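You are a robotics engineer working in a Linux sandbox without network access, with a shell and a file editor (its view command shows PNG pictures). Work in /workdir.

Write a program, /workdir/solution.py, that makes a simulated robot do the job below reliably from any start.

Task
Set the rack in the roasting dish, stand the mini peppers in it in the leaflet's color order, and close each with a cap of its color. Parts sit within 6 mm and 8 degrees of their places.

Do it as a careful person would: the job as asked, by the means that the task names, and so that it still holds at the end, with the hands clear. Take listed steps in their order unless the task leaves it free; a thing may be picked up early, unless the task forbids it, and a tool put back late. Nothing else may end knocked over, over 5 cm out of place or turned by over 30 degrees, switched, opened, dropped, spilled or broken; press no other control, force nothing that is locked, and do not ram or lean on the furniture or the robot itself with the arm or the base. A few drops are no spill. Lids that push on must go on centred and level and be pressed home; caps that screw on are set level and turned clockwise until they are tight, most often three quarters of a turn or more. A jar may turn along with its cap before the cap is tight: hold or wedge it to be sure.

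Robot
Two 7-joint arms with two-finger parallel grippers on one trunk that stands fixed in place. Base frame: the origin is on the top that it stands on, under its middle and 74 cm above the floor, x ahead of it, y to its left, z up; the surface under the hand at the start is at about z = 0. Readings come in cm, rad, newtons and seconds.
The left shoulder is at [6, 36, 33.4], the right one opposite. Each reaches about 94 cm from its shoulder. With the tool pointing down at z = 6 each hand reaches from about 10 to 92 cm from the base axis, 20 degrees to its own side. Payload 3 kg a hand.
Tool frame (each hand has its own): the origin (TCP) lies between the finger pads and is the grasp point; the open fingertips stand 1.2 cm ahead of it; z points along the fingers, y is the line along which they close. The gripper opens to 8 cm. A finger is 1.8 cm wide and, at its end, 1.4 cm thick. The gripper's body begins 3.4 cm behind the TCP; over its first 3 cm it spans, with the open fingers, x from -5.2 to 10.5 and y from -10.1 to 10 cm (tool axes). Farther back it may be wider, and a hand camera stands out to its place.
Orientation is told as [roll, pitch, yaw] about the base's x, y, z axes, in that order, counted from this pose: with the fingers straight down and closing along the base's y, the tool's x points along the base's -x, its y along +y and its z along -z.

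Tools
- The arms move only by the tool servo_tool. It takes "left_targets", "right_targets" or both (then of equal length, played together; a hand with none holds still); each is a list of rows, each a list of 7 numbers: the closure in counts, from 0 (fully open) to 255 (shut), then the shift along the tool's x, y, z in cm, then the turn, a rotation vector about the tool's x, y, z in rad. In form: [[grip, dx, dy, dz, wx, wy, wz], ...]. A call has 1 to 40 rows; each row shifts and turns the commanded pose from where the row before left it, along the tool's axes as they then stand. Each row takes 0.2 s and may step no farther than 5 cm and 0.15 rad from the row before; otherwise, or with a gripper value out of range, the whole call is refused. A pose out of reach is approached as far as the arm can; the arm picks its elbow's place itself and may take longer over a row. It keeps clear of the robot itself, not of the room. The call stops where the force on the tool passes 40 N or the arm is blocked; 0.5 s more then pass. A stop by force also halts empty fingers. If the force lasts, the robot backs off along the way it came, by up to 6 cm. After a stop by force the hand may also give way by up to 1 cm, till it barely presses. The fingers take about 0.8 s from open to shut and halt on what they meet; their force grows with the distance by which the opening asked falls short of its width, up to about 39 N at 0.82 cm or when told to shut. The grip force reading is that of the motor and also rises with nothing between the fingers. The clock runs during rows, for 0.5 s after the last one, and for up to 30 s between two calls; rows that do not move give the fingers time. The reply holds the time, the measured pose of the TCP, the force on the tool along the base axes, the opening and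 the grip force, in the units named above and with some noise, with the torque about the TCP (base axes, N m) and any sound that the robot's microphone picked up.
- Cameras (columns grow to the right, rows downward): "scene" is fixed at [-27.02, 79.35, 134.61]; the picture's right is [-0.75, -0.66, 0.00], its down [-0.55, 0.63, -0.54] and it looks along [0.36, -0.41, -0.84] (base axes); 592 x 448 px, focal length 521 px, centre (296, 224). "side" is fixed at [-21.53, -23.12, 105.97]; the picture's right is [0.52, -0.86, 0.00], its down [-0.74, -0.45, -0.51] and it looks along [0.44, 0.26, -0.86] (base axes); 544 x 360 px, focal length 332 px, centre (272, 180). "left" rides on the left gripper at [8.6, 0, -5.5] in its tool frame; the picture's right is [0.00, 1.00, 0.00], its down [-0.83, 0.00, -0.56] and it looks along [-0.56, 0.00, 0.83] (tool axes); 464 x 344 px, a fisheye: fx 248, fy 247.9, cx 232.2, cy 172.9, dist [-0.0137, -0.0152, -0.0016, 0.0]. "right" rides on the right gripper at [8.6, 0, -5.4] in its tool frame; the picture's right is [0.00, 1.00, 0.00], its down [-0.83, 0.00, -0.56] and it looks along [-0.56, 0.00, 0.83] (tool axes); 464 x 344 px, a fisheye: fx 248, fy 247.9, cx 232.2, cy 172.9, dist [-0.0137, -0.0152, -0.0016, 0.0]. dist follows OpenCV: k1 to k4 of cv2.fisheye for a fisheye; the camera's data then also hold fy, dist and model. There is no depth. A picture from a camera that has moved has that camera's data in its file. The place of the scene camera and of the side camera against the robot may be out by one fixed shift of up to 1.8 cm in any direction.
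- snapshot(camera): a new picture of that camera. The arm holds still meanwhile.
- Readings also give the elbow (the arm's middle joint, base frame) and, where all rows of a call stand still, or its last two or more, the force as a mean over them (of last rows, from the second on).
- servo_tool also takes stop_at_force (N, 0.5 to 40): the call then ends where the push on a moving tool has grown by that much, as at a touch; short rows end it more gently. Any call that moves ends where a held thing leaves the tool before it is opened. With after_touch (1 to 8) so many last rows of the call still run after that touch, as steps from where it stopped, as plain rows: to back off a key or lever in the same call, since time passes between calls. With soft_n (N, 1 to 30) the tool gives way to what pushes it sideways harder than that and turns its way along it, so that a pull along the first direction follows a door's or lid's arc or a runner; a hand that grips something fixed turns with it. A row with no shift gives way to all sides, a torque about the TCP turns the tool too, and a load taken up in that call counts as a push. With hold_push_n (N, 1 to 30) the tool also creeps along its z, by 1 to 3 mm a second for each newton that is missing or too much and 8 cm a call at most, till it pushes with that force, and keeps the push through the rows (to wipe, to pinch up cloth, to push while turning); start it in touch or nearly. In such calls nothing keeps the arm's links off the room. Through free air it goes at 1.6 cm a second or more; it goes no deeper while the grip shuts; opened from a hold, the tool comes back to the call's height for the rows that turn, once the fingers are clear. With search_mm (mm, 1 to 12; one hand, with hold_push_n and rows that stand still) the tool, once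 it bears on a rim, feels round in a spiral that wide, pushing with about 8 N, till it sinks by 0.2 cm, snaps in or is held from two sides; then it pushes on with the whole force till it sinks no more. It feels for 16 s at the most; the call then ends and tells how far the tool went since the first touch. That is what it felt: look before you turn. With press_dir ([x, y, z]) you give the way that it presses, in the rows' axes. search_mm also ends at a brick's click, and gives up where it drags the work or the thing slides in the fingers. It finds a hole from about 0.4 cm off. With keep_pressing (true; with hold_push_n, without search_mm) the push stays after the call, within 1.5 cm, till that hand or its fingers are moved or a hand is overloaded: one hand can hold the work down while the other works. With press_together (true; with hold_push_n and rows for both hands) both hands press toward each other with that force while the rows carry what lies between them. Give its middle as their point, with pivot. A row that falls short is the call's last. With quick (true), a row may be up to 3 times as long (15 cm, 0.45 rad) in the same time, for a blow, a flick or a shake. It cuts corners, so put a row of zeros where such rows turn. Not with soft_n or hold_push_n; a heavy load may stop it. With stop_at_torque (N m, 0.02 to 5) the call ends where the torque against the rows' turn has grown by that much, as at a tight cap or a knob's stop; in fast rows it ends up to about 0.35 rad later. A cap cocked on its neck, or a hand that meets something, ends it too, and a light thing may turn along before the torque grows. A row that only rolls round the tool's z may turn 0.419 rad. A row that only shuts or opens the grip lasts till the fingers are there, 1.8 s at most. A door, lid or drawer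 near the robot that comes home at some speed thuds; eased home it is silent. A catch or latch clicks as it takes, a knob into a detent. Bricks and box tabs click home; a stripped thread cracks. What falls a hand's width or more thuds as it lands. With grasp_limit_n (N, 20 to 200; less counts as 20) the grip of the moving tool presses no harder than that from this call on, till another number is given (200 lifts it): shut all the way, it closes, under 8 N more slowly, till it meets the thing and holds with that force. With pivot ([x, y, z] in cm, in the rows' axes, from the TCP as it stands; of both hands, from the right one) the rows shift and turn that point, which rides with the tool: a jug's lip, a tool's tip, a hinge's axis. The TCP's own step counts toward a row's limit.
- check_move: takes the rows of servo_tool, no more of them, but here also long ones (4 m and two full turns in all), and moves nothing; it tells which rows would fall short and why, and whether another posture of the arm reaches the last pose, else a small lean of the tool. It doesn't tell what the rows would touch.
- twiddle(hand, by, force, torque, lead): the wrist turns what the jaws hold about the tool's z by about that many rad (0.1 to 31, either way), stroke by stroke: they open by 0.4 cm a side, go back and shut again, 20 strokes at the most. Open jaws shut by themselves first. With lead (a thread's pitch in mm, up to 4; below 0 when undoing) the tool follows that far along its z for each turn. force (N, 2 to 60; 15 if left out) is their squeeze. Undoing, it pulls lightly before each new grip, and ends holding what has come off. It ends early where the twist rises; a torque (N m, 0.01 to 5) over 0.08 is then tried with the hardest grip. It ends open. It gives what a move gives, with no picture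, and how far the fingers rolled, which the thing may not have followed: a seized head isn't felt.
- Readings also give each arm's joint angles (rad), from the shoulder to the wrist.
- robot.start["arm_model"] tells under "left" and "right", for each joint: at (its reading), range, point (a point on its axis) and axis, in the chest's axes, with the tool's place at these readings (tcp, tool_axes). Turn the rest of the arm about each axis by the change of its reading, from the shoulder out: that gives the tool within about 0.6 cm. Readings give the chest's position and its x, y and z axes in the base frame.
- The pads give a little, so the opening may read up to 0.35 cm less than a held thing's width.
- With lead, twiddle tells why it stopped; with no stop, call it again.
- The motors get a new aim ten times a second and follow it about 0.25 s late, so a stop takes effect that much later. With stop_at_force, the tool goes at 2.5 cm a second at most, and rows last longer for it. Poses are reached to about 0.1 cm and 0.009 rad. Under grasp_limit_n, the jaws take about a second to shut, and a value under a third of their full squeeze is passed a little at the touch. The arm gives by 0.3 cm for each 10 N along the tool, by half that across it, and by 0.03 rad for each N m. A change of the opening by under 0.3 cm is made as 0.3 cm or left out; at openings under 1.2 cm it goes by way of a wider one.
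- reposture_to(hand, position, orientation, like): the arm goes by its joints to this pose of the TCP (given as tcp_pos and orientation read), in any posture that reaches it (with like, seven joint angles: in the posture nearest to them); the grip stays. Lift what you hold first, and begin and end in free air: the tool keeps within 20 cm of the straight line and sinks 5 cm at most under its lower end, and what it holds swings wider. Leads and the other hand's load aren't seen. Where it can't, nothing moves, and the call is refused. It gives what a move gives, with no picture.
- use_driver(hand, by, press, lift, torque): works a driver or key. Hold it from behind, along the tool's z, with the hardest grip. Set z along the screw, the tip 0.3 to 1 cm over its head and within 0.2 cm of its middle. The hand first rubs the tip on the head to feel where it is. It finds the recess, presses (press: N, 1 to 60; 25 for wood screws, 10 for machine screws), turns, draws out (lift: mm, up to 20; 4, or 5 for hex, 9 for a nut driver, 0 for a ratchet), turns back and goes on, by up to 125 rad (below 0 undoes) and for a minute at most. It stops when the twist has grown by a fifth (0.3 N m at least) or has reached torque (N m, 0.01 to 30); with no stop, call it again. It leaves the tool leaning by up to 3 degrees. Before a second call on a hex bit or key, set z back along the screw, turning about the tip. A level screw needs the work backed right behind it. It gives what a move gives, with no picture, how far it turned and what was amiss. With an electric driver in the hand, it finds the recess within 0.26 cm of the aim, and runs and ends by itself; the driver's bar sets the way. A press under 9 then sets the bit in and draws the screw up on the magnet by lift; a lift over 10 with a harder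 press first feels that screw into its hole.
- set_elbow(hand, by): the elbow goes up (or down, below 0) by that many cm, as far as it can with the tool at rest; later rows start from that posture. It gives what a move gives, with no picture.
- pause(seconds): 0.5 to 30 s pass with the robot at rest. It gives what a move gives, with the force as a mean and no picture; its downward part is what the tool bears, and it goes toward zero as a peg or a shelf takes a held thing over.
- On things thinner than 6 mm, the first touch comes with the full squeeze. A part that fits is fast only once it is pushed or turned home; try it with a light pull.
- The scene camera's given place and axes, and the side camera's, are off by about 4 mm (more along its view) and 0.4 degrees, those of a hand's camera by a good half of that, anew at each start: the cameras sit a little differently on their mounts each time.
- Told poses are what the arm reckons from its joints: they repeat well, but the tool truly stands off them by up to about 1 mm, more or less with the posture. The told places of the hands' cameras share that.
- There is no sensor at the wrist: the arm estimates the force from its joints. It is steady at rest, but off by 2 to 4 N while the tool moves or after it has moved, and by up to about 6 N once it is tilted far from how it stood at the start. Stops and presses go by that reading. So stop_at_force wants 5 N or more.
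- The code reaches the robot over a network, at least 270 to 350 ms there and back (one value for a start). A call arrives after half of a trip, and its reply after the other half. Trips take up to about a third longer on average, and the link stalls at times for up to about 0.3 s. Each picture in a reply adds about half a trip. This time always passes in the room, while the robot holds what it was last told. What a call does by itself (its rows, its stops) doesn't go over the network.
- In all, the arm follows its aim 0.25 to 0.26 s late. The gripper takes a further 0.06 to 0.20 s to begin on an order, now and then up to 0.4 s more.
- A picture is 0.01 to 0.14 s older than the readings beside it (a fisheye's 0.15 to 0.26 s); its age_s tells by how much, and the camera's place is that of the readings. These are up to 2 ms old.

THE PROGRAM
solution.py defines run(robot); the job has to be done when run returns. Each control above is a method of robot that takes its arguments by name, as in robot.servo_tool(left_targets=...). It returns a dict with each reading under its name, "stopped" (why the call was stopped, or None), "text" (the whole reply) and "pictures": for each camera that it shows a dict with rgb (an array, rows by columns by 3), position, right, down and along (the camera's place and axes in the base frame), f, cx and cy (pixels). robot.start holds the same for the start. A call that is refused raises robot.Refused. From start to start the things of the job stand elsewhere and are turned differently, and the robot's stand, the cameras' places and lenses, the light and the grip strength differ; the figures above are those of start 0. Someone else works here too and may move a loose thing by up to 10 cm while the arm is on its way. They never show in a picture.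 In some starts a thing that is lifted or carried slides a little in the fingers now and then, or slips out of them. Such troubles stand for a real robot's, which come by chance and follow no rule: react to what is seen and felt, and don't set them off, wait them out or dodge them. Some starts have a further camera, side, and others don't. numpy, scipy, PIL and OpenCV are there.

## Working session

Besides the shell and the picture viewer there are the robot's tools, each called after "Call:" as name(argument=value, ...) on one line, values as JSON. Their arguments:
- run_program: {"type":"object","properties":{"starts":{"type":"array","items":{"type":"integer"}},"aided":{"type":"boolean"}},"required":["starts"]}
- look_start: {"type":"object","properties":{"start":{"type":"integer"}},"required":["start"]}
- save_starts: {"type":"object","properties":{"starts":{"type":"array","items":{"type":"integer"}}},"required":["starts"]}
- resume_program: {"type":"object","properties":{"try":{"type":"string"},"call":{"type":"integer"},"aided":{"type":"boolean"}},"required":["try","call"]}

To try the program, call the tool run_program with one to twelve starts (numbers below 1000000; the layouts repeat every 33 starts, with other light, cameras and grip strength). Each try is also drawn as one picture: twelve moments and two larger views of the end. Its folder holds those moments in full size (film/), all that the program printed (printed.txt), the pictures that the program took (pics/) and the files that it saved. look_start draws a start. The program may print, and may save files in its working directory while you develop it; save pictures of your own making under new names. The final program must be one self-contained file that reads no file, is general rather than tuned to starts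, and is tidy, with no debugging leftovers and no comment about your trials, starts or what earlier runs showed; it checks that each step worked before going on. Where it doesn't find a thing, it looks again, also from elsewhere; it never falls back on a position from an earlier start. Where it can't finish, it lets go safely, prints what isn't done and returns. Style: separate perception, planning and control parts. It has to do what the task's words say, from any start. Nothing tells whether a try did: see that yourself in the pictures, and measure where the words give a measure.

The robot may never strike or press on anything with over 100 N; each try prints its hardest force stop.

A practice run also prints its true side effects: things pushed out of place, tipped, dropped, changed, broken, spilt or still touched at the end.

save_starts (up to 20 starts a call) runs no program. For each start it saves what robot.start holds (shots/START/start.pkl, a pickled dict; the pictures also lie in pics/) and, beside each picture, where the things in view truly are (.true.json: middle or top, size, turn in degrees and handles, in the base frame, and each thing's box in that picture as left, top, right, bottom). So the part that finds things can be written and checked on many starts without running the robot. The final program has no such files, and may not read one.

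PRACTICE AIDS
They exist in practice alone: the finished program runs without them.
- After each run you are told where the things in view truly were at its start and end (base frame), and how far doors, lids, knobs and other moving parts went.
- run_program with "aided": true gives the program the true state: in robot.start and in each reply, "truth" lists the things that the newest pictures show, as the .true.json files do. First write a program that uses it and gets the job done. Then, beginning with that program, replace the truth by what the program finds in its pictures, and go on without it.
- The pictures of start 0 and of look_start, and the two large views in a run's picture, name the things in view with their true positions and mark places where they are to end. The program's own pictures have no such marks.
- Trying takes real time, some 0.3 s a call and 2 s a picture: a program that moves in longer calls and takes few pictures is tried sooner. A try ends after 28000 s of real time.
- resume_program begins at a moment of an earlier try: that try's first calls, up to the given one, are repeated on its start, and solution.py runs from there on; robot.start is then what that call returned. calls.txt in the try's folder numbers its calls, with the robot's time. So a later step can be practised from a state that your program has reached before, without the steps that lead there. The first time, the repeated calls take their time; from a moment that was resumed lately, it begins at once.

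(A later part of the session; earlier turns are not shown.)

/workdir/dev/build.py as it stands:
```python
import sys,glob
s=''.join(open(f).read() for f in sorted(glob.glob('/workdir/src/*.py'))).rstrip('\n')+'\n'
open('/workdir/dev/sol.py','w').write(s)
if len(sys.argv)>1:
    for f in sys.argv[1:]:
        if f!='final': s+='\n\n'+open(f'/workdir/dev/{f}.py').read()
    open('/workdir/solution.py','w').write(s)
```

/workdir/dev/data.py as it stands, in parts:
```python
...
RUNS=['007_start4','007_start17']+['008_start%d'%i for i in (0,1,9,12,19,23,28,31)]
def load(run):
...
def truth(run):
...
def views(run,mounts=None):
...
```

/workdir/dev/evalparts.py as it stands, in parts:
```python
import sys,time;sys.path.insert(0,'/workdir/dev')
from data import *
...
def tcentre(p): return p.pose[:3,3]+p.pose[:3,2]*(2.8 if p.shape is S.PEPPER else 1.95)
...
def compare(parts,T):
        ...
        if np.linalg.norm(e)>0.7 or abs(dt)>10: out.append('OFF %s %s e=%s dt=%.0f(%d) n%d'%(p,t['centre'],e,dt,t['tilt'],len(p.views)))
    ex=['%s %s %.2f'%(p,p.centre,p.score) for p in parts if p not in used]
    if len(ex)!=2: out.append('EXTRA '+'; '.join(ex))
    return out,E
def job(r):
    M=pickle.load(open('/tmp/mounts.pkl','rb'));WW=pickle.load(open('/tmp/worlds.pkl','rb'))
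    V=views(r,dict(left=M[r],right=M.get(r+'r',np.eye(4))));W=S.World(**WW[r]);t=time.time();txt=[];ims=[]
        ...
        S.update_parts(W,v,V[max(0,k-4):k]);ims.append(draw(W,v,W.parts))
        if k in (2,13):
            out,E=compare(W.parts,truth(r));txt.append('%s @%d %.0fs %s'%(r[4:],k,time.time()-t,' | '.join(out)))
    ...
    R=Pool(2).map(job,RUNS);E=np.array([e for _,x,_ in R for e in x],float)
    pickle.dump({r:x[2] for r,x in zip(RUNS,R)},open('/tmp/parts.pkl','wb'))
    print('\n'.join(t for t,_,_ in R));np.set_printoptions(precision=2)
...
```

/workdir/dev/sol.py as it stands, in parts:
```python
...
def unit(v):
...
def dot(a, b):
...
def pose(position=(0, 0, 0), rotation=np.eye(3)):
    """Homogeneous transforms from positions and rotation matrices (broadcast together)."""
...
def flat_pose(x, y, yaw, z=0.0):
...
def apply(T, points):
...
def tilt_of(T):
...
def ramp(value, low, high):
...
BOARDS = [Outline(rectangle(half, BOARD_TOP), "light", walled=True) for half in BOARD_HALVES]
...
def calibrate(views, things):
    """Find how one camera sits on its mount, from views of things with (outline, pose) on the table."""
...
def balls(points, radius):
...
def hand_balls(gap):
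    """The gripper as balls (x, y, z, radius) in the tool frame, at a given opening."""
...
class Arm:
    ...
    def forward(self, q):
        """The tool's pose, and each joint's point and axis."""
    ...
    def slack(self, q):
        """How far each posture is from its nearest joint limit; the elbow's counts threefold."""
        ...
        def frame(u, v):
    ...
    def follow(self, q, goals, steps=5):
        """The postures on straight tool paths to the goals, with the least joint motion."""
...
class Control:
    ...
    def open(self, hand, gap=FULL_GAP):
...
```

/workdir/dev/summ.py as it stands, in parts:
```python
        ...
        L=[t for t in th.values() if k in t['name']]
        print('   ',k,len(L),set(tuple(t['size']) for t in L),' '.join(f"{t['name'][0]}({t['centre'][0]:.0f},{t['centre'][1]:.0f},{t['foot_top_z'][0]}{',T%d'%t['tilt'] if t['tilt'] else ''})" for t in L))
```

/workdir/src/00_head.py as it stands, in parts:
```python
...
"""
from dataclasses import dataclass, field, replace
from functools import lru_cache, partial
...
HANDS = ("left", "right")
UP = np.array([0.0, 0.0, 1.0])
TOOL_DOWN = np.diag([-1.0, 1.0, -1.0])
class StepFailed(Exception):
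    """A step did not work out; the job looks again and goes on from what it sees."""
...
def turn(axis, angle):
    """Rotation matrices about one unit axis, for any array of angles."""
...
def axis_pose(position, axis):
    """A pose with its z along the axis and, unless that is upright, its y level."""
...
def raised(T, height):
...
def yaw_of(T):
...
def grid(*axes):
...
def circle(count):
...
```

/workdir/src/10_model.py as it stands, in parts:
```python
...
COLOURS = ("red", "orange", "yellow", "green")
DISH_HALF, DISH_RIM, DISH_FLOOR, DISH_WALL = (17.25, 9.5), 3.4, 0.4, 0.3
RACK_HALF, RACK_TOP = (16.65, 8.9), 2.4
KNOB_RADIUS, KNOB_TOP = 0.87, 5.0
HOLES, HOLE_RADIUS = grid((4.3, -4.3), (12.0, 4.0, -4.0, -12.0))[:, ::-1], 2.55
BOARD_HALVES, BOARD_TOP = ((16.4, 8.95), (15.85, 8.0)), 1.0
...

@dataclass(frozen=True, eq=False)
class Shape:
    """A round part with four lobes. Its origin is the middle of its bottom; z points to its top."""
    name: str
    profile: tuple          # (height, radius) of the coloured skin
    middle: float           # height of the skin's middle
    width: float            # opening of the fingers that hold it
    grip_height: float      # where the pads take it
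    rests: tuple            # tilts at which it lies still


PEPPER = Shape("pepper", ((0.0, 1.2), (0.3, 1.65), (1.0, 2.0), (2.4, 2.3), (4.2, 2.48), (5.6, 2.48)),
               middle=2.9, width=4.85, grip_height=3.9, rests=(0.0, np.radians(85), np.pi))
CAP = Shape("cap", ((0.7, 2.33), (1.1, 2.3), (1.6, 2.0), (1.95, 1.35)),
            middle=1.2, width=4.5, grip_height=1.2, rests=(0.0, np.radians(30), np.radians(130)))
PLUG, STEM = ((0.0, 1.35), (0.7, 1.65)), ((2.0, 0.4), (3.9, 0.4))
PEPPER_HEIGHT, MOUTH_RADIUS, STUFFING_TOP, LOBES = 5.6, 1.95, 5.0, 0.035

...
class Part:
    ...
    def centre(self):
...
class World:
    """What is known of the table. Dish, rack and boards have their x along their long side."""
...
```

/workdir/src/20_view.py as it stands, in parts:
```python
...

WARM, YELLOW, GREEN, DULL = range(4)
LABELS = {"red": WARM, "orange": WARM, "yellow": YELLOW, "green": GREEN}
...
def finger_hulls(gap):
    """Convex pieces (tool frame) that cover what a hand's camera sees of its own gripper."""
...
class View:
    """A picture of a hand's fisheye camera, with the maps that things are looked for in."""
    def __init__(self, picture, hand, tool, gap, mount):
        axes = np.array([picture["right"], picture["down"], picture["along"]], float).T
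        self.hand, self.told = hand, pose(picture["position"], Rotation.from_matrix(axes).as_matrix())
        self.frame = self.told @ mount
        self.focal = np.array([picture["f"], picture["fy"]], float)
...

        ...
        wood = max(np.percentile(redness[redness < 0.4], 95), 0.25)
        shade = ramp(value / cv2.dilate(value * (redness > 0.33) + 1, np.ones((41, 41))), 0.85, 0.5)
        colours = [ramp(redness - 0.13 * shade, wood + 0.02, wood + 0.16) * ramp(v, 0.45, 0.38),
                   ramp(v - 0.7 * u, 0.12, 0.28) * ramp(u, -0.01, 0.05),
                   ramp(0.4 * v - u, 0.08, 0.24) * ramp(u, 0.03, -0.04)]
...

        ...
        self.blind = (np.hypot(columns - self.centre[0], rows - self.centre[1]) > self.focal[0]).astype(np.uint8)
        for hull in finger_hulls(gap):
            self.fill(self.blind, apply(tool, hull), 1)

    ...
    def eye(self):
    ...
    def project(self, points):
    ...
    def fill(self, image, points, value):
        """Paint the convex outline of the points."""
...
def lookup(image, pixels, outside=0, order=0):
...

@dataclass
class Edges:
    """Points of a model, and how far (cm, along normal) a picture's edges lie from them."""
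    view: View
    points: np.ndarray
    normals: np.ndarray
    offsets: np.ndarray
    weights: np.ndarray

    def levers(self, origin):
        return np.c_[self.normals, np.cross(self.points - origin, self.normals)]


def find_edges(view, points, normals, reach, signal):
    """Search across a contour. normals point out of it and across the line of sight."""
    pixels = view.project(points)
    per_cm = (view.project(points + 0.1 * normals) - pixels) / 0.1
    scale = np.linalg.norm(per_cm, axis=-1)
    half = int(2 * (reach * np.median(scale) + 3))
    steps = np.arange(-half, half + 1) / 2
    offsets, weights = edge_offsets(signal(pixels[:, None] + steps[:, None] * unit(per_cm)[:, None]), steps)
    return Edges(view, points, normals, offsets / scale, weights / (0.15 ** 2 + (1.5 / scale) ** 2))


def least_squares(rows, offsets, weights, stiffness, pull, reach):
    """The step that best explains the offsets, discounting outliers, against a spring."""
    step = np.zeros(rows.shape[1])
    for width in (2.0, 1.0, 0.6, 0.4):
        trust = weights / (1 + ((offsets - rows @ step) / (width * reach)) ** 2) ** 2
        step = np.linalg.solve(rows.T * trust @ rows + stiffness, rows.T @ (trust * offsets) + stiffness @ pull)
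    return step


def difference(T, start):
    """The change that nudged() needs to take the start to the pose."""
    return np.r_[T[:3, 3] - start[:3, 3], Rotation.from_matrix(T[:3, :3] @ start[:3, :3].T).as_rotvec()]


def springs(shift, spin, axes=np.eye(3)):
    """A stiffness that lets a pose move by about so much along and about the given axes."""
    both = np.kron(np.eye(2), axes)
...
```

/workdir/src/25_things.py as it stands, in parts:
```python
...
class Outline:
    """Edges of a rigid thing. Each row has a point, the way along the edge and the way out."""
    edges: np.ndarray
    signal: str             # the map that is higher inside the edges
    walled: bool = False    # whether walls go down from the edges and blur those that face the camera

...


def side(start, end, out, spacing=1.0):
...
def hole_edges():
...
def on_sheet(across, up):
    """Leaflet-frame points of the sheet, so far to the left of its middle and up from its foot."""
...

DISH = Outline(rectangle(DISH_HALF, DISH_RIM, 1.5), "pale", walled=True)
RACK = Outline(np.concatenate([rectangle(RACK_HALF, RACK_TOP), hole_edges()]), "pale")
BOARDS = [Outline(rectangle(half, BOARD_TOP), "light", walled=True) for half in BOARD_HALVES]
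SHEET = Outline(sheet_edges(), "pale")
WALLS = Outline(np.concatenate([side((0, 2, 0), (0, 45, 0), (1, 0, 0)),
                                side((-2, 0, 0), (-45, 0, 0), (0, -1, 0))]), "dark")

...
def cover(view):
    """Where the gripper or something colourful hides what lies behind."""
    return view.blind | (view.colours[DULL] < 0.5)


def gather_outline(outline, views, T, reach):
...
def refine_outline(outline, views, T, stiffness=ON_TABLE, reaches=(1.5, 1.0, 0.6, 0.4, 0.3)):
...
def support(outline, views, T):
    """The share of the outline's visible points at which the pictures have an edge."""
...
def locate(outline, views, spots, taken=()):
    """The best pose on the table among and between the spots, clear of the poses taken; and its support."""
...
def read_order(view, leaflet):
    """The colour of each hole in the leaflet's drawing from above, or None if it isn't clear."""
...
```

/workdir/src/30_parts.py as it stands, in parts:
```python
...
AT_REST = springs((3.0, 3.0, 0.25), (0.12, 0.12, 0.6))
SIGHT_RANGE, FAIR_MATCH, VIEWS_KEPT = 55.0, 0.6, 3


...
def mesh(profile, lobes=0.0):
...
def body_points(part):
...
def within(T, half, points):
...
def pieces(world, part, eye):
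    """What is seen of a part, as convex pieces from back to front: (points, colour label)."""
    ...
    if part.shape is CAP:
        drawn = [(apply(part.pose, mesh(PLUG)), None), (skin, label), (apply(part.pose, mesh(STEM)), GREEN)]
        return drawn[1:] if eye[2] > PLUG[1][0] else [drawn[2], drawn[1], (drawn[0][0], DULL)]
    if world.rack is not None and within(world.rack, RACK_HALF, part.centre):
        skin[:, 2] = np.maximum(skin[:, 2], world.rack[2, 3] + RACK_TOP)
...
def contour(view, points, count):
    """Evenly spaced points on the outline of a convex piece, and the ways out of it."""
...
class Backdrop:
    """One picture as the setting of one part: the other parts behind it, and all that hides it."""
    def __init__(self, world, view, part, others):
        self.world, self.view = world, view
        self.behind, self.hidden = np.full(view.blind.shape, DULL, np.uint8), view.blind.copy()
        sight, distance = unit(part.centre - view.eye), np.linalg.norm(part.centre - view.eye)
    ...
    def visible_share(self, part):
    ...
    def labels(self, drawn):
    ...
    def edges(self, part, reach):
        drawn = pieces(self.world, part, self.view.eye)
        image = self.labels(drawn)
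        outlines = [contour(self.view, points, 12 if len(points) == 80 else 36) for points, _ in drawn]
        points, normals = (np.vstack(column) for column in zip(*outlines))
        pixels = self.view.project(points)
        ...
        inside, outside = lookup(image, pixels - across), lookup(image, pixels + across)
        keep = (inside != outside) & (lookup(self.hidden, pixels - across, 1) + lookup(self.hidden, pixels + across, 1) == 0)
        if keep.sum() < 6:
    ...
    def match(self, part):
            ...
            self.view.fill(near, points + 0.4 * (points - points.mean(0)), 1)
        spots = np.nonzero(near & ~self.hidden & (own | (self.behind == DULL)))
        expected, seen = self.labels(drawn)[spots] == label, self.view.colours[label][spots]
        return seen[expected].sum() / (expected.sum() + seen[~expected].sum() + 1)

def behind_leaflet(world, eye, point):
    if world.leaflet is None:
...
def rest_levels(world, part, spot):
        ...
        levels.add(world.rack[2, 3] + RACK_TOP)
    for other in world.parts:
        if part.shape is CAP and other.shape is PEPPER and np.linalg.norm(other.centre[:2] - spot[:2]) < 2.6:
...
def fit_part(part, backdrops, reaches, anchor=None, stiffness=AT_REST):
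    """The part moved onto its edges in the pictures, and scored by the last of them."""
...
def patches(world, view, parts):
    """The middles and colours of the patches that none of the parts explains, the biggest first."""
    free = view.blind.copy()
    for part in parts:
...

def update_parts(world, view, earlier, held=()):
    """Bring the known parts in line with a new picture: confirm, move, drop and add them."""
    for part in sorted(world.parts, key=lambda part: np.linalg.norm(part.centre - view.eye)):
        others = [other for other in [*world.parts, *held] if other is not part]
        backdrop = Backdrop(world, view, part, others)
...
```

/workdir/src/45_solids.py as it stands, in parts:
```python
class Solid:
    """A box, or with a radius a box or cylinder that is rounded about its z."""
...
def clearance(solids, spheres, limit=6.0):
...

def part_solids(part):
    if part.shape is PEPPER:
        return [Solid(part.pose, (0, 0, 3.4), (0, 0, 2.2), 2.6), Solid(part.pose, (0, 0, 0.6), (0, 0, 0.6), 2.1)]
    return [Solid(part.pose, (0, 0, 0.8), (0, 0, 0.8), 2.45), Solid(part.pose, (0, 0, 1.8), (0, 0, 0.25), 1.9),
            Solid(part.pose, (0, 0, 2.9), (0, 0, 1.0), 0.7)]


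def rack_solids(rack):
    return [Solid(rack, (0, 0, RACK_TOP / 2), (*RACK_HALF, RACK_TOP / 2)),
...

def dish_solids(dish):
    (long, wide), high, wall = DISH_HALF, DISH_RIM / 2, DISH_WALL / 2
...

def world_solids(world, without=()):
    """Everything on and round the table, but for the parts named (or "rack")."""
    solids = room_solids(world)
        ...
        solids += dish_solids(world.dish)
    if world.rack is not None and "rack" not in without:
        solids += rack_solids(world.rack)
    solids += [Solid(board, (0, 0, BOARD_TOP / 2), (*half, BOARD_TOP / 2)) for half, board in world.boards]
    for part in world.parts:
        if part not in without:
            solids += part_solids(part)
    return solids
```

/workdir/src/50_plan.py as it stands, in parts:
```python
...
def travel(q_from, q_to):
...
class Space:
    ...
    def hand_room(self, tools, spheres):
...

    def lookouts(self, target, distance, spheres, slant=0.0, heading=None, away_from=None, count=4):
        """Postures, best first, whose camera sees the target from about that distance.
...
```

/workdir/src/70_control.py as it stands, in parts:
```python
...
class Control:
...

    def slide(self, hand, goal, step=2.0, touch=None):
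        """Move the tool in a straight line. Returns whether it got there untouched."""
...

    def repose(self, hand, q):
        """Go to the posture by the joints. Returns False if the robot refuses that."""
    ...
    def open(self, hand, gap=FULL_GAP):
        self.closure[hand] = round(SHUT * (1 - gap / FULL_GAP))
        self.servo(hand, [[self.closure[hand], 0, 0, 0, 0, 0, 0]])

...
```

View /workdir/view/a.png

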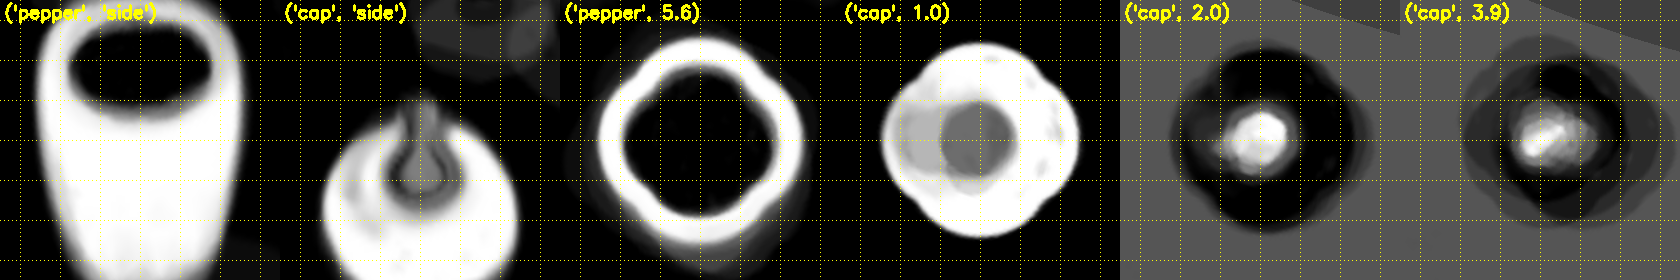

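```bash
cd /workdir && python3 - <<'EOF'
s=open('src/20_view.py').read()
s=s.replace("WARM, YELLOW, GREEN, DULL = range(4)","WARM, YELLOW, GREEN, DULL, UNSURE = range(5)")
open('src/20_view.py','w').write(s)
s=open('src/10_model.py').read()
s=s.replace("PLUG, STEM = ((0.0, 1.35), (0.7, 1.65)), ((2.0, 0.4), (3.9, 0.4))","PLUG, CALYX, STEM = ((0.0, 1.35), (0.7, 1.65)), ((2.0, 0.95),), ((2.2, 0.5), (3.9, 0.8))")
s=s.replace("5.6, 1.95, 5.0, 0.035","5.6, 1.83, 5.2, 0.028")
open('src/10_model.py','w').write(s)
s=open('src/30_parts.py').read()
a=s.index("        drawn = [(apply(part.pose, mesh(PLUG))");b=s.index("    if world.rack is not None and within(world.rack, RACK_HALF, part.centre)")
s=s[:a]+'''        plug, calyx, stem = (apply(part.pose, mesh(profile)) for profile in (PLUG, CALYX, STEM))
        if eye[2] < PLUG[1][0]:
            return [(stem, UNSURE), (skin, label), (plug, DULL)]
        return [(skin, label), (calyx, GREEN if label == GREEN else DULL), (stem, UNSURE)]
'''+s[b:]
s=s.replace('''        outlines = [contour(self.view, points, 12 if len(points) == 80 else 36) for points, _ in drawn]''','''        outlines = [contour(self.view, points, int(8 * np.ptp(points, axis=0).max()))
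                    for points, label in drawn if label != UNSURE]''')
s=s.replace('''        keep = (inside != outside) & (lookup(self.hidden, pixels - across, 1) + lookup(self.hidden, pixels + across, 1) == 0)''','''        keep = (inside != outside) & (np.maximum(inside, outside) != UNSURE)
        keep &= lookup(self.hidden, pixels - across, 1) + lookup(self.hidden, pixels + across, 1) == 0''')
s=s.replace('''        spots = np.nonzero(near & ~self.hidden & (own | (self.behind == DULL)))
        expected, seen = self.labels(drawn)[spots] == label, self.view.colours[label][spots]''','''        image = self.labels(drawn)
        spots = np.nonzero(near & ~self.hidden & (own | (self.behind == DULL)) & (image != UNSURE))
        expected, seen = image[spots] == label, self.view.colours[label][spots]''')
open('src/30_parts.py','w').write(s)
EOF
python3 dev/build.py && cat > dev/fitshape.py <<'EOF'
import sys;sys.path.insert(0,'/workdir/dev')
from evalparts import *
M=pickle.load(open('/tmp/mounts.pkl','rb'));WW=pickle.load(open('/tmp/worlds.pkl','rb'));PP=pickle.load(open('/tmp/parts.pkl','rb'))
which=sys.argv[1];sh=S.PEPPER if which=='pepper' else S.CAP;cases=[]
for r in RUNS:
    V=views(r,dict(left=M[r],right=M.get(r+'r',np.eye(4))));W=S.World(**WW[r]);all_=[S.Part(S.PEPPER if n=='pepper' else S.CAP,c,T) for n,c,T in PP[r]]
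    for t in truth(r):
        n=t['name'].split()
        if n[0] not in S.COLOURS or (S.PEPPER if n[1]=='mini' else S.CAP) is not sh or t['tilt'] not in (0,85): continue
        others=[p for p in all_ if np.linalg.norm(tcentre(p)-t['centre'])>2];me=[p for p in all_ if p not in others]
        if t['tilt']==0: T=S.flat_pose(*t['centre'][:2],np.radians(t['yaw']+45),t['foot_top_z'][0]);K=S.springs((1,1,1e-3),(1e-4,1e-4,1e-4))
        elif me and abs(S.tilt_of(me[0].pose)-1.48)<0.1:
            T=me[0].pose.copy();T[:3,3]+=np.array(t['centre'])-tcentre(me[0]);K=S.springs((1,1,1e-3),(0.02,0.02,0.1))
        else: continue
        p=S.Part(sh,n[0],T)
        for v in V:
            d=np.linalg.norm(v.eye-p.centre);b=S.Backdrop(W,v,p,others)
            if d<31 and b.visible_share(p)>0.95: cases.append([p,T,K,b,t['tilt']])
rng=np.random.default_rng(0);cases=[c for c in cases if c[4] or rng.random()<0.7]
def setp(x):
    if sh is S.PEPPER:
        object.__setattr__(sh,'profile',((0.,x[0]),(0.35,x[1]),(1.1,x[2]),(2.4,x[3]),(4.2,x[4]),(5.6,x[5])));S.MOUTH_RADIUS,S.STUFFING_TOP=x[6:8]
    else:
        object.__setattr__(sh,'profile',((0.7,x[0]),(1.2,x[1]),(1.65,x[2]),(x[3],x[4])));S.CALYX=((x[5],x[6]),)
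x=np.array([1.2,1.65,2.0,2.3,2.48,2.48,1.83,5.2] if sh is S.PEPPER else [2.35,2.3,2.0,2.0,1.4,2.0,0.95])
for it in range(4):
    setp(x);A=[];y=[];w=[]
    for c in cases:
        p,T,K,b,_=c;q=c[0]=S.fit_part(p,[b],(0.4,0.3),anchor=lambda _:T,stiffness=K);e=b.edges(q,0.3)
        if e is None or q.score<0.65: continue
        def dist():
            o=[S.contour(b.view,pts,200) for pts,l in S.pieces(b.world,q,b.view.eye) if l!=S.UNSURE];P=np.vstack([a for a,_ in o])
            sight=S.unit(e.points-b.view.eye);uv=b.view.project(P);i=np.argmin(np.linalg.norm(uv[None]-b.view.project(e.points)[:,None],axis=-1),1)
            return S.dot(P[i]-e.points,e.normals)
        d0=dist();J=[]
        for k in range(len(x)): setp(x+0.05*np.eye(len(x))[k]);J.append((dist()-d0)/0.05)
        setp(x);A.append(np.array(J).T);y.append(e.offsets);w.append(e.weights/20)
    A,y,w=np.vstack(A),np.concatenate(y),np.concatenate(w);x=x+S.least_squares(A,y,w,np.eye(len(x))*10,np.zeros(len(x)),0.3)
    print(which,len(cases),np.round(x,2).tolist(),'mad %.3f'%np.median(abs(y)),'score %.3f'%np.mean([c[0].score for c in cases]))
EOF
export OMP_NUM_THREADS=1 OPENBLAS_NUM_THREADS=1; python3 dev/fitshape.py pepper & python3 dev/fitshape.py cap; wait
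```

```text
cap 32 [2.35, 2.32, 2.04, 2.0, 1.4, 1.95, 1.0] mad 0.037 score 0.872
cap 32 [2.35, 2.33, 2.07, 2.0, 1.4, 1.91, 1.02] mad 0.032 score 0.867
cap 32 [2.35, 2.33, 2.08, 2.0, 1.4, 1.88, 1.02] mad 0.031 score 0.865
cap 32 [2.35, 2.33, 2.09, 2.0, 1.4, 1.86, 1.01] mad 0.031 score 0.866
pepper 87 [1.22, 1.68, 2.03, 2.33, 2.54, 2.51, 1.86, 5.16] mad 0.059 score 0.766
pepper 87 [1.23, 1.71, 2.05, 2.34, 2.55, 2.5, 1.87, 5.13] mad 0.054 score 0.759
pepper 87 [1.24, 1.72, 2.06, 2.35, 2.56, 2.5, 1.87, 5.1] mad 0.053 score 0.757
pepper 87 [1.25, 1.74, 2.07, 2.36, 2.56, 2.5, 1.88, 5.08] mad 0.052 score 0.757
```

```bash
cd /workdir && python3 - <<'EOF'
s=open('src/10_model.py').read()
s=s.replace("((0.0, 1.2), (0.3, 1.65), (1.0, 2.0), (2.4, 2.3), (4.2, 2.48), (5.6, 2.48))","((0.0, 1.25), (0.35, 1.74), (1.1, 2.07), (2.4, 2.36), (4.2, 2.55), (5.6, 2.5))")
s=s.replace("((0.7, 2.33), (1.1, 2.3), (1.6, 2.0), (1.95, 1.35))","((0.7, 2.35), (1.2, 2.33), (1.65, 2.08), (2.0, 1.4))")
s=s.replace("((2.0, 0.95),)","((1.9, 1.0),)").replace("5.6, 1.83, 5.2, 0.028","5.6, 1.87, 5.1, 0.028").replace("np.radians(30), np.radians(130)","np.radians(27), np.radians(130)")
open('src/10_model.py','w').write(s)
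s=open('src/30_parts.py').read()
a=s.index("        image = self.labels(drawn)\n        spots = np.nonzero");b=s.index("def behind_leaflet")
s=s[:a]+'''        image = self.labels(drawn)
        crisp = cv2.morphologyEx(image, cv2.MORPH_GRADIENT, CROSS) == 0
        spots = np.nonzero(near & ~self.hidden & (own | (self.behind == DULL)) & (image != UNSURE) & crisp)
        expected, seen = image[spots] == label, ramp(self.view.colours[label][spots], 0.15, 0.6)
        return seen[expected].sum() / (expected.sum() + (seen * (1 - 0.5 * own[spots]))[~expected].sum() + 1)


'''+s[b:]
s=s.replace("SIGHT_RANGE, FAIR_MATCH, VIEWS_KEPT = 55.0, 0.6, 3\n","SIGHT_RANGE, FAIR_MATCH, VIEWS_KEPT = 55.0, 0.68, 3\nCROSS = cv2.getStructuringElement(cv2.MORPH_CROSS, (3, 3))\n")
open('src/30_parts.py','w').write(s)
s=open('dev/evalparts.py').read()
s=s.replace("if k in (2,13):","if k in (2,13) and len(sys.argv)>1 or k==13:").replace("ex=['%s %s %.2f'%(p,p.centre,p.score) for p in parts if p not in used]\n    if len(ex)!=2: out.append('EXTRA '+'; '.join(ex))","ex=[p for p in parts if p not in used];tw=[round(p.score*100) for p in ex if p.centre[1]>84 or (p.centre[1]>72 and p.centre[0]<37)];ex=['%s %s %.2f'%(p,p.centre,p.score) for p in ex if not(p.centre[1]>84 or (p.centre[1]>72 and p.centre[0]<37))]\n    if len(ex)!=2: out.append('EXTRA '+'; '.join(ex))\n    if tw: out.append('towel %s'%tw)")
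open('dev/evalparts.py','w').write(s)
EOF
python3 dev/build.py; export OMP_NUM_THREADS=1 OPENBLAS_NUM_THREADS=1; python3 - <<'EOF'
import sys;sys.path.insert(0,'/workdir/dev')
from data import *
M=pickle.load(open('/tmp/mounts.pkl','rb'));WW=pickle.load(open('/tmp/worlds.pkl','rb'))
for r in RUNS:
    V=[v for v in views(r) if v.hand=='right'];W=WW[r]
    m,(b,d)=S.calibrate(V,[(S.BOARDS[0],W['boards'][0][1]),(S.DISH,W['dish'])]);M[r+'r']=m
pickle.dump(M,open('/tmp/mounts.pkl','wb'))
EOF
python3 dev/evalparts.py
```

```text
start4 @13 6s towel [81, 79, 94]
start17 @13 8s WRONG orange mini pepper as orange cap [33.2, -21.1, 3.8] | towel [78, 83, 79, 77, 82, 72, 80]
start0 @13 8s OFF green pepper [37.3, -34.4, 3.8] e=[ 0.6 -0.8  0.2] dt=35(0) n2 | towel [71, 83, 72, 69]
start1 @13 8s towel [80, 78, 77, 77, 82, 75]
start9 @13 7s WRONG orange mini pepper as orange cap [40.2, -19.3, 2.8] | towel [77, 75, 85]
start12 @13 7s OFF orange pepper [37.0, -18.3, 3.8] e=[ 0.1  0.7 -0.8] dt=1(0) n1 | towel [84, 74, 70]
start19 @13 8s OFF orange cap [54.8, 36.9, 2.9] e=[ 0.6  1.  -0.9] dt=1(0) n1 | towel [77, 91, 71, 81, 88, 70, 69, 68, 80, 75]
start23 @13 7s towel [74, 84, 71, 75]
start28 @13 6s towel [72, 78]
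start31 @13 7s towel [76, 81, 76, 73, 76, 76, 80]
0 68 mean [-0.04  0.05  0.02  2.37  0.93] sd [0.14 0.18 0.15 4.38 0.07] min score 0.6891016058433401 spin [-44.16  24.56  42.34  43.61  44.43]
1 70 mean [-0.09 -0.01  0.01  0.97  0.97] sd [0.15 0.17 0.14 2.67 0.03] min score 0.8716948385646867 spin [-44.67 -44.31 -41.87  43.97  44.74]
```

```bash
cd /workdir && python3 - <<'EOF'
s=open('src/20_view.py').read()
a=s.index("        shade = ramp(value");b=s.index("                   ramp(v - 0.7 * u")
s=s[:a]+'''        brightest = cv2.dilate(value * (redness > wood + 0.1), np.ones((41, 41)))
        light = value / np.where(brightest > 0, brightest, 255)
        warm = np.maximum(ramp(redness - 0.13 * ramp(light, 0.85, 0.5), wood + 0.02, wood + 0.16),
                          ramp(u - 0.8 * v, 0.15, 0.24) * ramp(light, 0.85, 1.0))
        colours = [warm * ramp(v, 0.45, 0.38),
'''+s[b:]
open('src/20_view.py','w').write(s)
s=open('src/30_parts.py').read()
s=s.replace('''        return seen[expected].sum() / (expected.sum() + (seen * (1 - 0.5 * own[spots]))[~expected].sum() + 1)
''','''        overlap = seen[expected].sum() / (expected.sum() + (seen * (1 - 0.5 * own[spots]))[~expected].sum() + 1)
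        stem = self.view.colours[GREEN][(image == UNSURE) & (own > self.hidden)]
        return overlap * (0.6 + 0.4 * ramp(stem.mean(), 0.0, 0.08) if len(stem) > 20 else 1.0)
''')
open('src/30_parts.py','w').write(s)
EOF
python3 dev/build.py; export OMP_NUM_THREADS=1 OPENBLAS_NUM_THREADS=1; python3 dev/evalparts.py 1
```

```text
start4 @2 3s MISS yellow pepper cap [57.6, 79.4, 2.3]
start4 @13 6s 
start17 @2 3s OFF green pepper [18.8, -10.1, 3.8] e=[-0.4 -0.6 -0.9] dt=1(0) n1
start17 @13 7s 
start0 @2 3s OFF green pepper [37.3, -34.4, 3.8] e=[ 0.1 -0.3 -0.9] dt=3(0) n1
start0 @13 9s 
start1 @2 3s OFF yellow cap [53.7, 76.2, 2.3] e=[ 0.5 -0.3 -0.3] dt=-25(26) n1
start1 @13 7s 
start9 @2 3s OFF green cap [46.5, 73.1, 2.9] e=[ 0.5  0.1 -0.9] dt=1(0) n1 | WRONG orange pepper cap as orange pepper [54.8, 44.7, 2.9] | WRONG yellow pepper cap as yellow pepper [55.4, 76.1, 2.3]
start9 @13 8s 
start12 @2 3s OFF orange pepper [37.0, -18.3, 3.8] e=[-0.1 -0.9 -1. ] dt=2(0) n1
start12 @13 6s 
start19 @2 3s OFF green cap [43.4, 67.6, 2.3] e=[ 0.1 -0.4 -0.3] dt=-27(28) n1 | MISS orange pepper cap [54.8, 36.9, 2.9] | OFF yellow cap [57.9, 64.2, 2.1] e=[-0.9  0.1  0.9] dt=-6(7) n1 | towel [75]
start19 @13 8s OFF orange cap [54.8, 36.9, 2.9] e=[ 0.5  1.  -0.9] dt=1(0) n1 | towel [71, 74]
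start23 @2 3s OFF orange cap [54.8, 43.7, 2.9] e=[ 0.3  0.7 -0.9] dt=1(0) n1 | OFF yellow pepper [21.5, -36.4, 3.8] e=[-0.1 -0.1 -0.8] dt=3(0) n1
start23 @13 7s towel [73]
start28 @2 2s MISS orange pepper cap [52.6, 50.6, 2.3]
start28 @13 6s towel [81]
start31 @2 3s towel [68]
start31 @13 7s towel [68]
0 70 mean [-0.05  0.05  0.03  2.01  0.93] sd [0.11 0.13 0.11 1.75 0.07] min score 0.6851181748771421 spin [-44.46  30.03  41.91  43.58  44.45]
1 70 mean [-0.09 -0.01  0.01  0.96  0.97] sd [0.15 0.17 0.14 2.65 0.03] min score 0.7981982882896679 spin [-44.53 -43.96 -41.    43.98  44.79]
```

```bash
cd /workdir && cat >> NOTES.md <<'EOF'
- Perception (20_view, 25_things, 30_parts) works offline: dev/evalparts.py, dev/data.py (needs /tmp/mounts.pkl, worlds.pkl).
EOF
cp /tmp/mounts.pkl /tmp/worlds.pkl /tmp/parts.pkl dev/
python3 - <<'EOF'
s=open('src/10_model.py').read()
a=s.index('@dataclass(frozen=True, eq=False)\nclass Shape');b=s.index('PLUG, CALYX')
s=s[:a]+'''@dataclass(frozen=True, eq=False)
class Shape:
    """A kind of part. Its origin is the middle of its bottom, and its z points to its top."""
    name: str
    middle: float           # height of its middle
    profile: tuple = ()     # (height, radius) of the coloured skin, which has four lobes
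    rests: tuple = (0.0,)   # tilts at which it lies still


RACK = Shape("rack", RACK_TOP)
PEPPER = Shape("pepper", 2.9, ((0.0, 1.25), (0.35, 1.74), (1.1, 2.07), (2.4, 2.36), (4.2, 2.55), (5.6, 2.5)),
               rests=(0.0, np.radians(85), np.pi))
CAP = Shape("cap", 1.2, ((0.7, 2.35), (1.2, 2.33), (1.65, 2.08), (2.0, 1.4)),
            rests=(0.0, np.radians(27), np.radians(130)))
'''+s[b:]
a=s.index('@dataclass\nclass World')
s=s[:a]+'''@dataclass
class World:
    """What is known of the table. Dish, rack and boards have their x along their long side."""
    corner: np.ndarray = field(default_factory=lambda: np.array([66.0, -51.0]))
    leaflet: np.ndarray = None
    order: list = None                              # the colour of each hole
    dish: np.ndarray = None
    rack: np.ndarray = None                         # None while it is carried
    boards: list = field(default_factory=list)      # (half sizes, pose)
    parts: list = field(default_factory=list)       # the peppers and caps that are not being carried

    def without(self, part):
        return replace(self, rack=None if part.shape is RACK else self.rack,
                       parts=[other for other in self.parts if other is not part])

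    def rack_seated(self):
        return (self.rack is not None and tilt_of(self.rack) < 0.04
                and np.linalg.norm(self.rack[:3, 3] - raised(self.dish, DISH_FLOOR)[:3, 3]) < 0.6)

    def seat(self, shape, hole):
        """Where the pepper of a hole belongs, or its cap."""
        if shape is PEPPER:
            return flat_pose(*apply(self.rack, [(*HOLES[hole], 0)])[0, :2], yaw_of(self.rack), DISH_FLOOR)
        pepper = self.seated(PEPPER, hole)
        mouth = apply(pepper.pose, [(0, 0, PEPPER_HEIGHT)])[0]
        return flat_pose(*mouth[:2], yaw_of(self.rack), DISH_FLOOR + PEPPER_HEIGHT - PLUG[1][0])

    def seated(self, shape, hole):
        """The part that sits as it should at a hole, or None."""
        if not self.rack_seated() or (shape is CAP and not self.seated(PEPPER, hole)):
            return None
        seat = self.seat(shape, hole)
        for part in self.parts:
            miss = part.centre - apply(seat, [(0, 0, shape.middle)])[0]
            if (part.shape is shape and part.colour == self.order[hole] and np.linalg.norm(miss[:2]) < 0.5
                    and abs(miss[2]) < 0.5 and tilt_of(part.pose) < np.radians(9)):
                return part
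        return None

    def open_holes(self, shape):
        return [hole for hole in range(len(HOLES)) if not self.seated(shape, hole)]

    def loose(self, shape):
        """The parts of a shape that have yet to be placed: of each colour the likeliest two in all."""
        placed = [self.seated(shape, hole) for hole in range(len(HOLES))]
        loose = []
        for colour in COLOURS:
            alike = [part for part in self.parts if part.shape is shape and part.colour == colour]
            alike.sort(key=lambda part: (part not in placed, -part.score))
            loose += [part for part in alike[:self.order.count(colour)] if part not in placed]
        return loose


'''
open('src/10_model.py','w').write(s)

import re
s=open('src/25_things.py').read()
s=s.replace('DISH = Outline','DISH_EDGES = Outline').replace('RACK = Outline','RACK_EDGES = Outline').replace('BOARDS = [','BOARD_EDGES = [').replace('SHEET = Outline','SHEET_EDGES = Outline').replace('''WALLS = Outline(np.concatenate([side((0, 2, 0), (0, 45, 0), (1, 0, 0)),
                                side''','''WALL_EDGES = Outline(np.concatenate([side((0, 2, 0), (0, 45, 0), (1, 0, 0)),
                                     side''')
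s=s.replace('BOARD_EDGES = [','RACK_EDGES_IN_DISH = Outline(hole_edges(), None)\nBOARD_EDGES = [')
s=s.replace('    signal: str             # the map that is higher inside the edges','    signal: str             # the map that is higher inside the edges, if any')
s=s.replace('''    return view.blind | (view.colours[DULL] < 0.5)''','''    return view.blind | view.carried | (view.colours[DULL] < 0.5)''')
open('src/25_things.py','w').write(s)
s=open('src/20_view.py').read()
s=s.replace('''        for hull in finger_hulls(gap):''','''        self.carried = np.zeros_like(self.blind)
        for hull in finger_hulls(gap):''')
s=s.replace('''        self.hand, self.told = hand, pose(picture["position"], Rotation.from_matrix(axes).as_matrix())
''','''        self.hand, self.tool = hand, tool
        self.told = pose(picture["position"], Rotation.from_matrix(axes).as_matrix())
''')
open('src/20_view.py','w').write(s)
s=open('src/30_parts.py').read()
s=s.replace("np.uint8), view.blind.copy()","np.uint8), view.blind | view.carried").replace("    free = view.blind.copy()","    free = view.blind | view.carried")
s=s.replace("def update_parts(world, view, earlier, held=()):","def update_parts(world, view, earlier):").replace("[other for other in [*world.parts, *held] if other is not part]","world.without(part).parts").replace("[*world.parts, *held]","world.parts")
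open('src/30_parts.py','w').write(s)
s=open('src/45_solids.py').read()
s=s.replace('''def part_solids(part):
''','''def part_solids(part):
    if part.shape is RACK:
        return [Solid(part.pose, (0, 0, RACK_TOP / 2), (*RACK_HALF, RACK_TOP / 2)),
                Solid(part.pose, (0, 0, KNOB_TOP / 2), (0, 0, KNOB_TOP / 2), KNOB_RADIUS)]
''')
a=s.index('def rack_solids');b=s.index('def dish_solids')
s=s[:a]+'''def part_balls(shape):
    """A part as balls in its own frame."""
    if shape is RACK:
        return balls(grid(np.linspace(-15.6, 15.6, 13), np.linspace(-7.9, 7.9, 7), (1.2,)), 1.3)
    if shape is PEPPER:
        return np.vstack([balls([(0, 0, 1.9)], 1.9), balls(1.3 * circle(8) + (0, 0, 4.4), 1.3)])
    return np.vstack([balls(1.75 * circle(10) + (0, 0, 1.3), 0.6), balls([(0, 0, 3.2)], 0.7)])


'''+s[b:]
s=s.replace('''def world_solids(world, without=()):
    """Everything on and round the table, but for the parts named (or "rack")."""''','''def world_solids(world):
    """Everything on and round the table. Until the leaflet is found, wide bounds stand in for it."""''')
s=s.replace('''    if world.rack is not None and "rack" not in without:
        solids += rack_solids(world.rack)''','''    if world.rack is not None:
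        solids += part_solids(Part(RACK, "steel", world.rack))''')
s=s.replace('''        if part not in without:
            solids += part_solids(part)''','''        solids += part_solids(part)''')
open('src/45_solids.py','w').write(s)
EOF
cat > src/35_eyes.py <<'EOF'
# ----------------------------------------------------------------------------------------------
# Perception: keeping the world up to date
# ----------------------------------------------------------------------------------------------

GOOD_SUPPORT = 0.5
STAYS_PUT = springs((0.2, 0.2, 1e-3), (1e-4, 1e-4, 0.015))


def table_spots(yaws):
    return grid(np.arange(10, 72, 2), np.arange(-64, 92, 2), np.radians(yaws))


def find_furnishings(world, views):
    """Look for whichever of rack, dish, boards, leaflet and walls is still unknown."""
    def find(outline, spots, taken=()):
        T, share = locate(outline, views, spots, [T for T in taken if T is not None])
        return T if share > GOOD_SUPPORT else None

    any_way = table_spots(np.arange(-180, 0, 7.5))
    if world.rack is None:
        world.rack = find(RACK_EDGES, any_way)
    if world.dish is None:
        world.dish = find(DISH_EDGES, any_way, [world.rack])
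    for half, outline in zip(BOARD_HALVES, BOARD_EDGES):
        if half not in dict(world.boards):
            board = find(outline, any_way, [world.rack, world.dish, *dict(world.boards).values()])
            world.boards += [] if board is None else [(half, board)]
    if world.leaflet is None:
        world.leaflet = find(SHEET_EDGES, table_spots(np.arange(-45, 46, 7.5)))
    corner = find(WALL_EDGES, grid(np.arange(56, 100, 2), np.arange(-90, -40, 2), [0]))
    if corner is not None:
        world.corner = corner[:2, 3]


def track(outline, view, T, may_jump=True):
    """The pose of a flat thing after a new picture: a little sharper, or found anew if it was moved."""
    def in_sight(found):
        return sum(len(edges.points) for edges in found) >= 30

    if not in_sight(gather_outline(outline, [view], T, 0.6)):
        return T
    sharper = refine_outline(outline, [view], T, STAYS_PUT, (0.6, 0.4, 0.3))
    share = support(outline, [view], sharper)
    if share < 0.6 and may_jump:
        around = grid(np.arange(-12, 13, 1.5), np.arange(-12, 13, 1.5), np.radians(np.arange(-30, 31, 6)))
        found, new_share = locate(outline, [view], around + (*T[:2, 3], yaw_of(T)))
        if new_share > max(0.6, share + 0.2):
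            return found
    return sharper if share > 0.4 else T


def update_furnishings(world, view):
    """Follow dish, rack and boards; what stands in a dish that was moved goes along with it."""
    seated = world.rack_seated()
    dish = track(DISH_EDGES, view, world.dish)
    if np.linalg.norm(difference(dish, world.dish) * (1, 1, 0, 0, 0, 15)) > 0.6:
        move = dish @ np.linalg.inv(world.dish)
        world.rack = move @ world.rack if seated else world.rack
        for part in world.parts:
            if within(world.dish, DISH_HALF, part.centre):
                part.pose, part.views = move @ part.pose, []
    world.dish = dish
    if world.rack is not None:
        world.rack = track(RACK_EDGES_IN_DISH if seated else RACK_EDGES, view, world.rack, may_jump=not seated)
    world.boards = [(half, track(BOARD_EDGES[BOARD_HALVES.index(half)], view, board)) for half, board in world.boards]


def find_in_hand(world, view, part):
    """A carried part as the picture of the hand that holds it shows it; it may have slid."""
    expected = part.pose
    if part.shape is RACK:
        stiffness = springs((0.4, 0.4, 0.4), (0.05, 0.05, 0.1))
        T = refine_outline(replace(RACK_EDGES, signal=None), [view], expected, stiffness, (1.0, 0.7, 0.5, 0.3, 0.2, 0.2))
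        return replace(part, pose=T, score=support(replace(RACK_EDGES, signal=None), [view], T))
    stiffness = springs((0.3, 0.1, 0.3), (0.1, 0.25, 0.1), view.tool[:3, :3])
    spin = np.r_[0, 0, 0, expected[:3, 2]]
    stiffness -= 0.98 * np.outer(stiffness @ spin, stiffness @ spin) / (spin @ stiffness @ spin)
    backdrop = Backdrop(replace(world, rack=None), view, part, world.parts)
    return fit_part(part, [backdrop], (0.8, 0.6, 0.4, 0.3, 0.2, 0.2), lambda _: expected, stiffness)


def mark_carried(view, part):
    """Rule the carried part out of a picture, so that it isn't taken for something on the table."""
    points = grid(*[(-half - 0.3, half + 0.3) for half in RACK_HALF], (0, RACK_TOP))
    if part.shape is RACK:
        points = apply(part.pose, np.linspace(points[:, None], points[None], 9).reshape(-1, 3))
    else:
        points = part.centre + 1.15 * (body_points(part) - part.centre)
    if dot(unit(part.centre - view.eye), view.frame[:3, 2]) > 0.2:
        view.fill(view.carried, points, 1)


EOF
cat > src/60_transfer.py <<'EOF'
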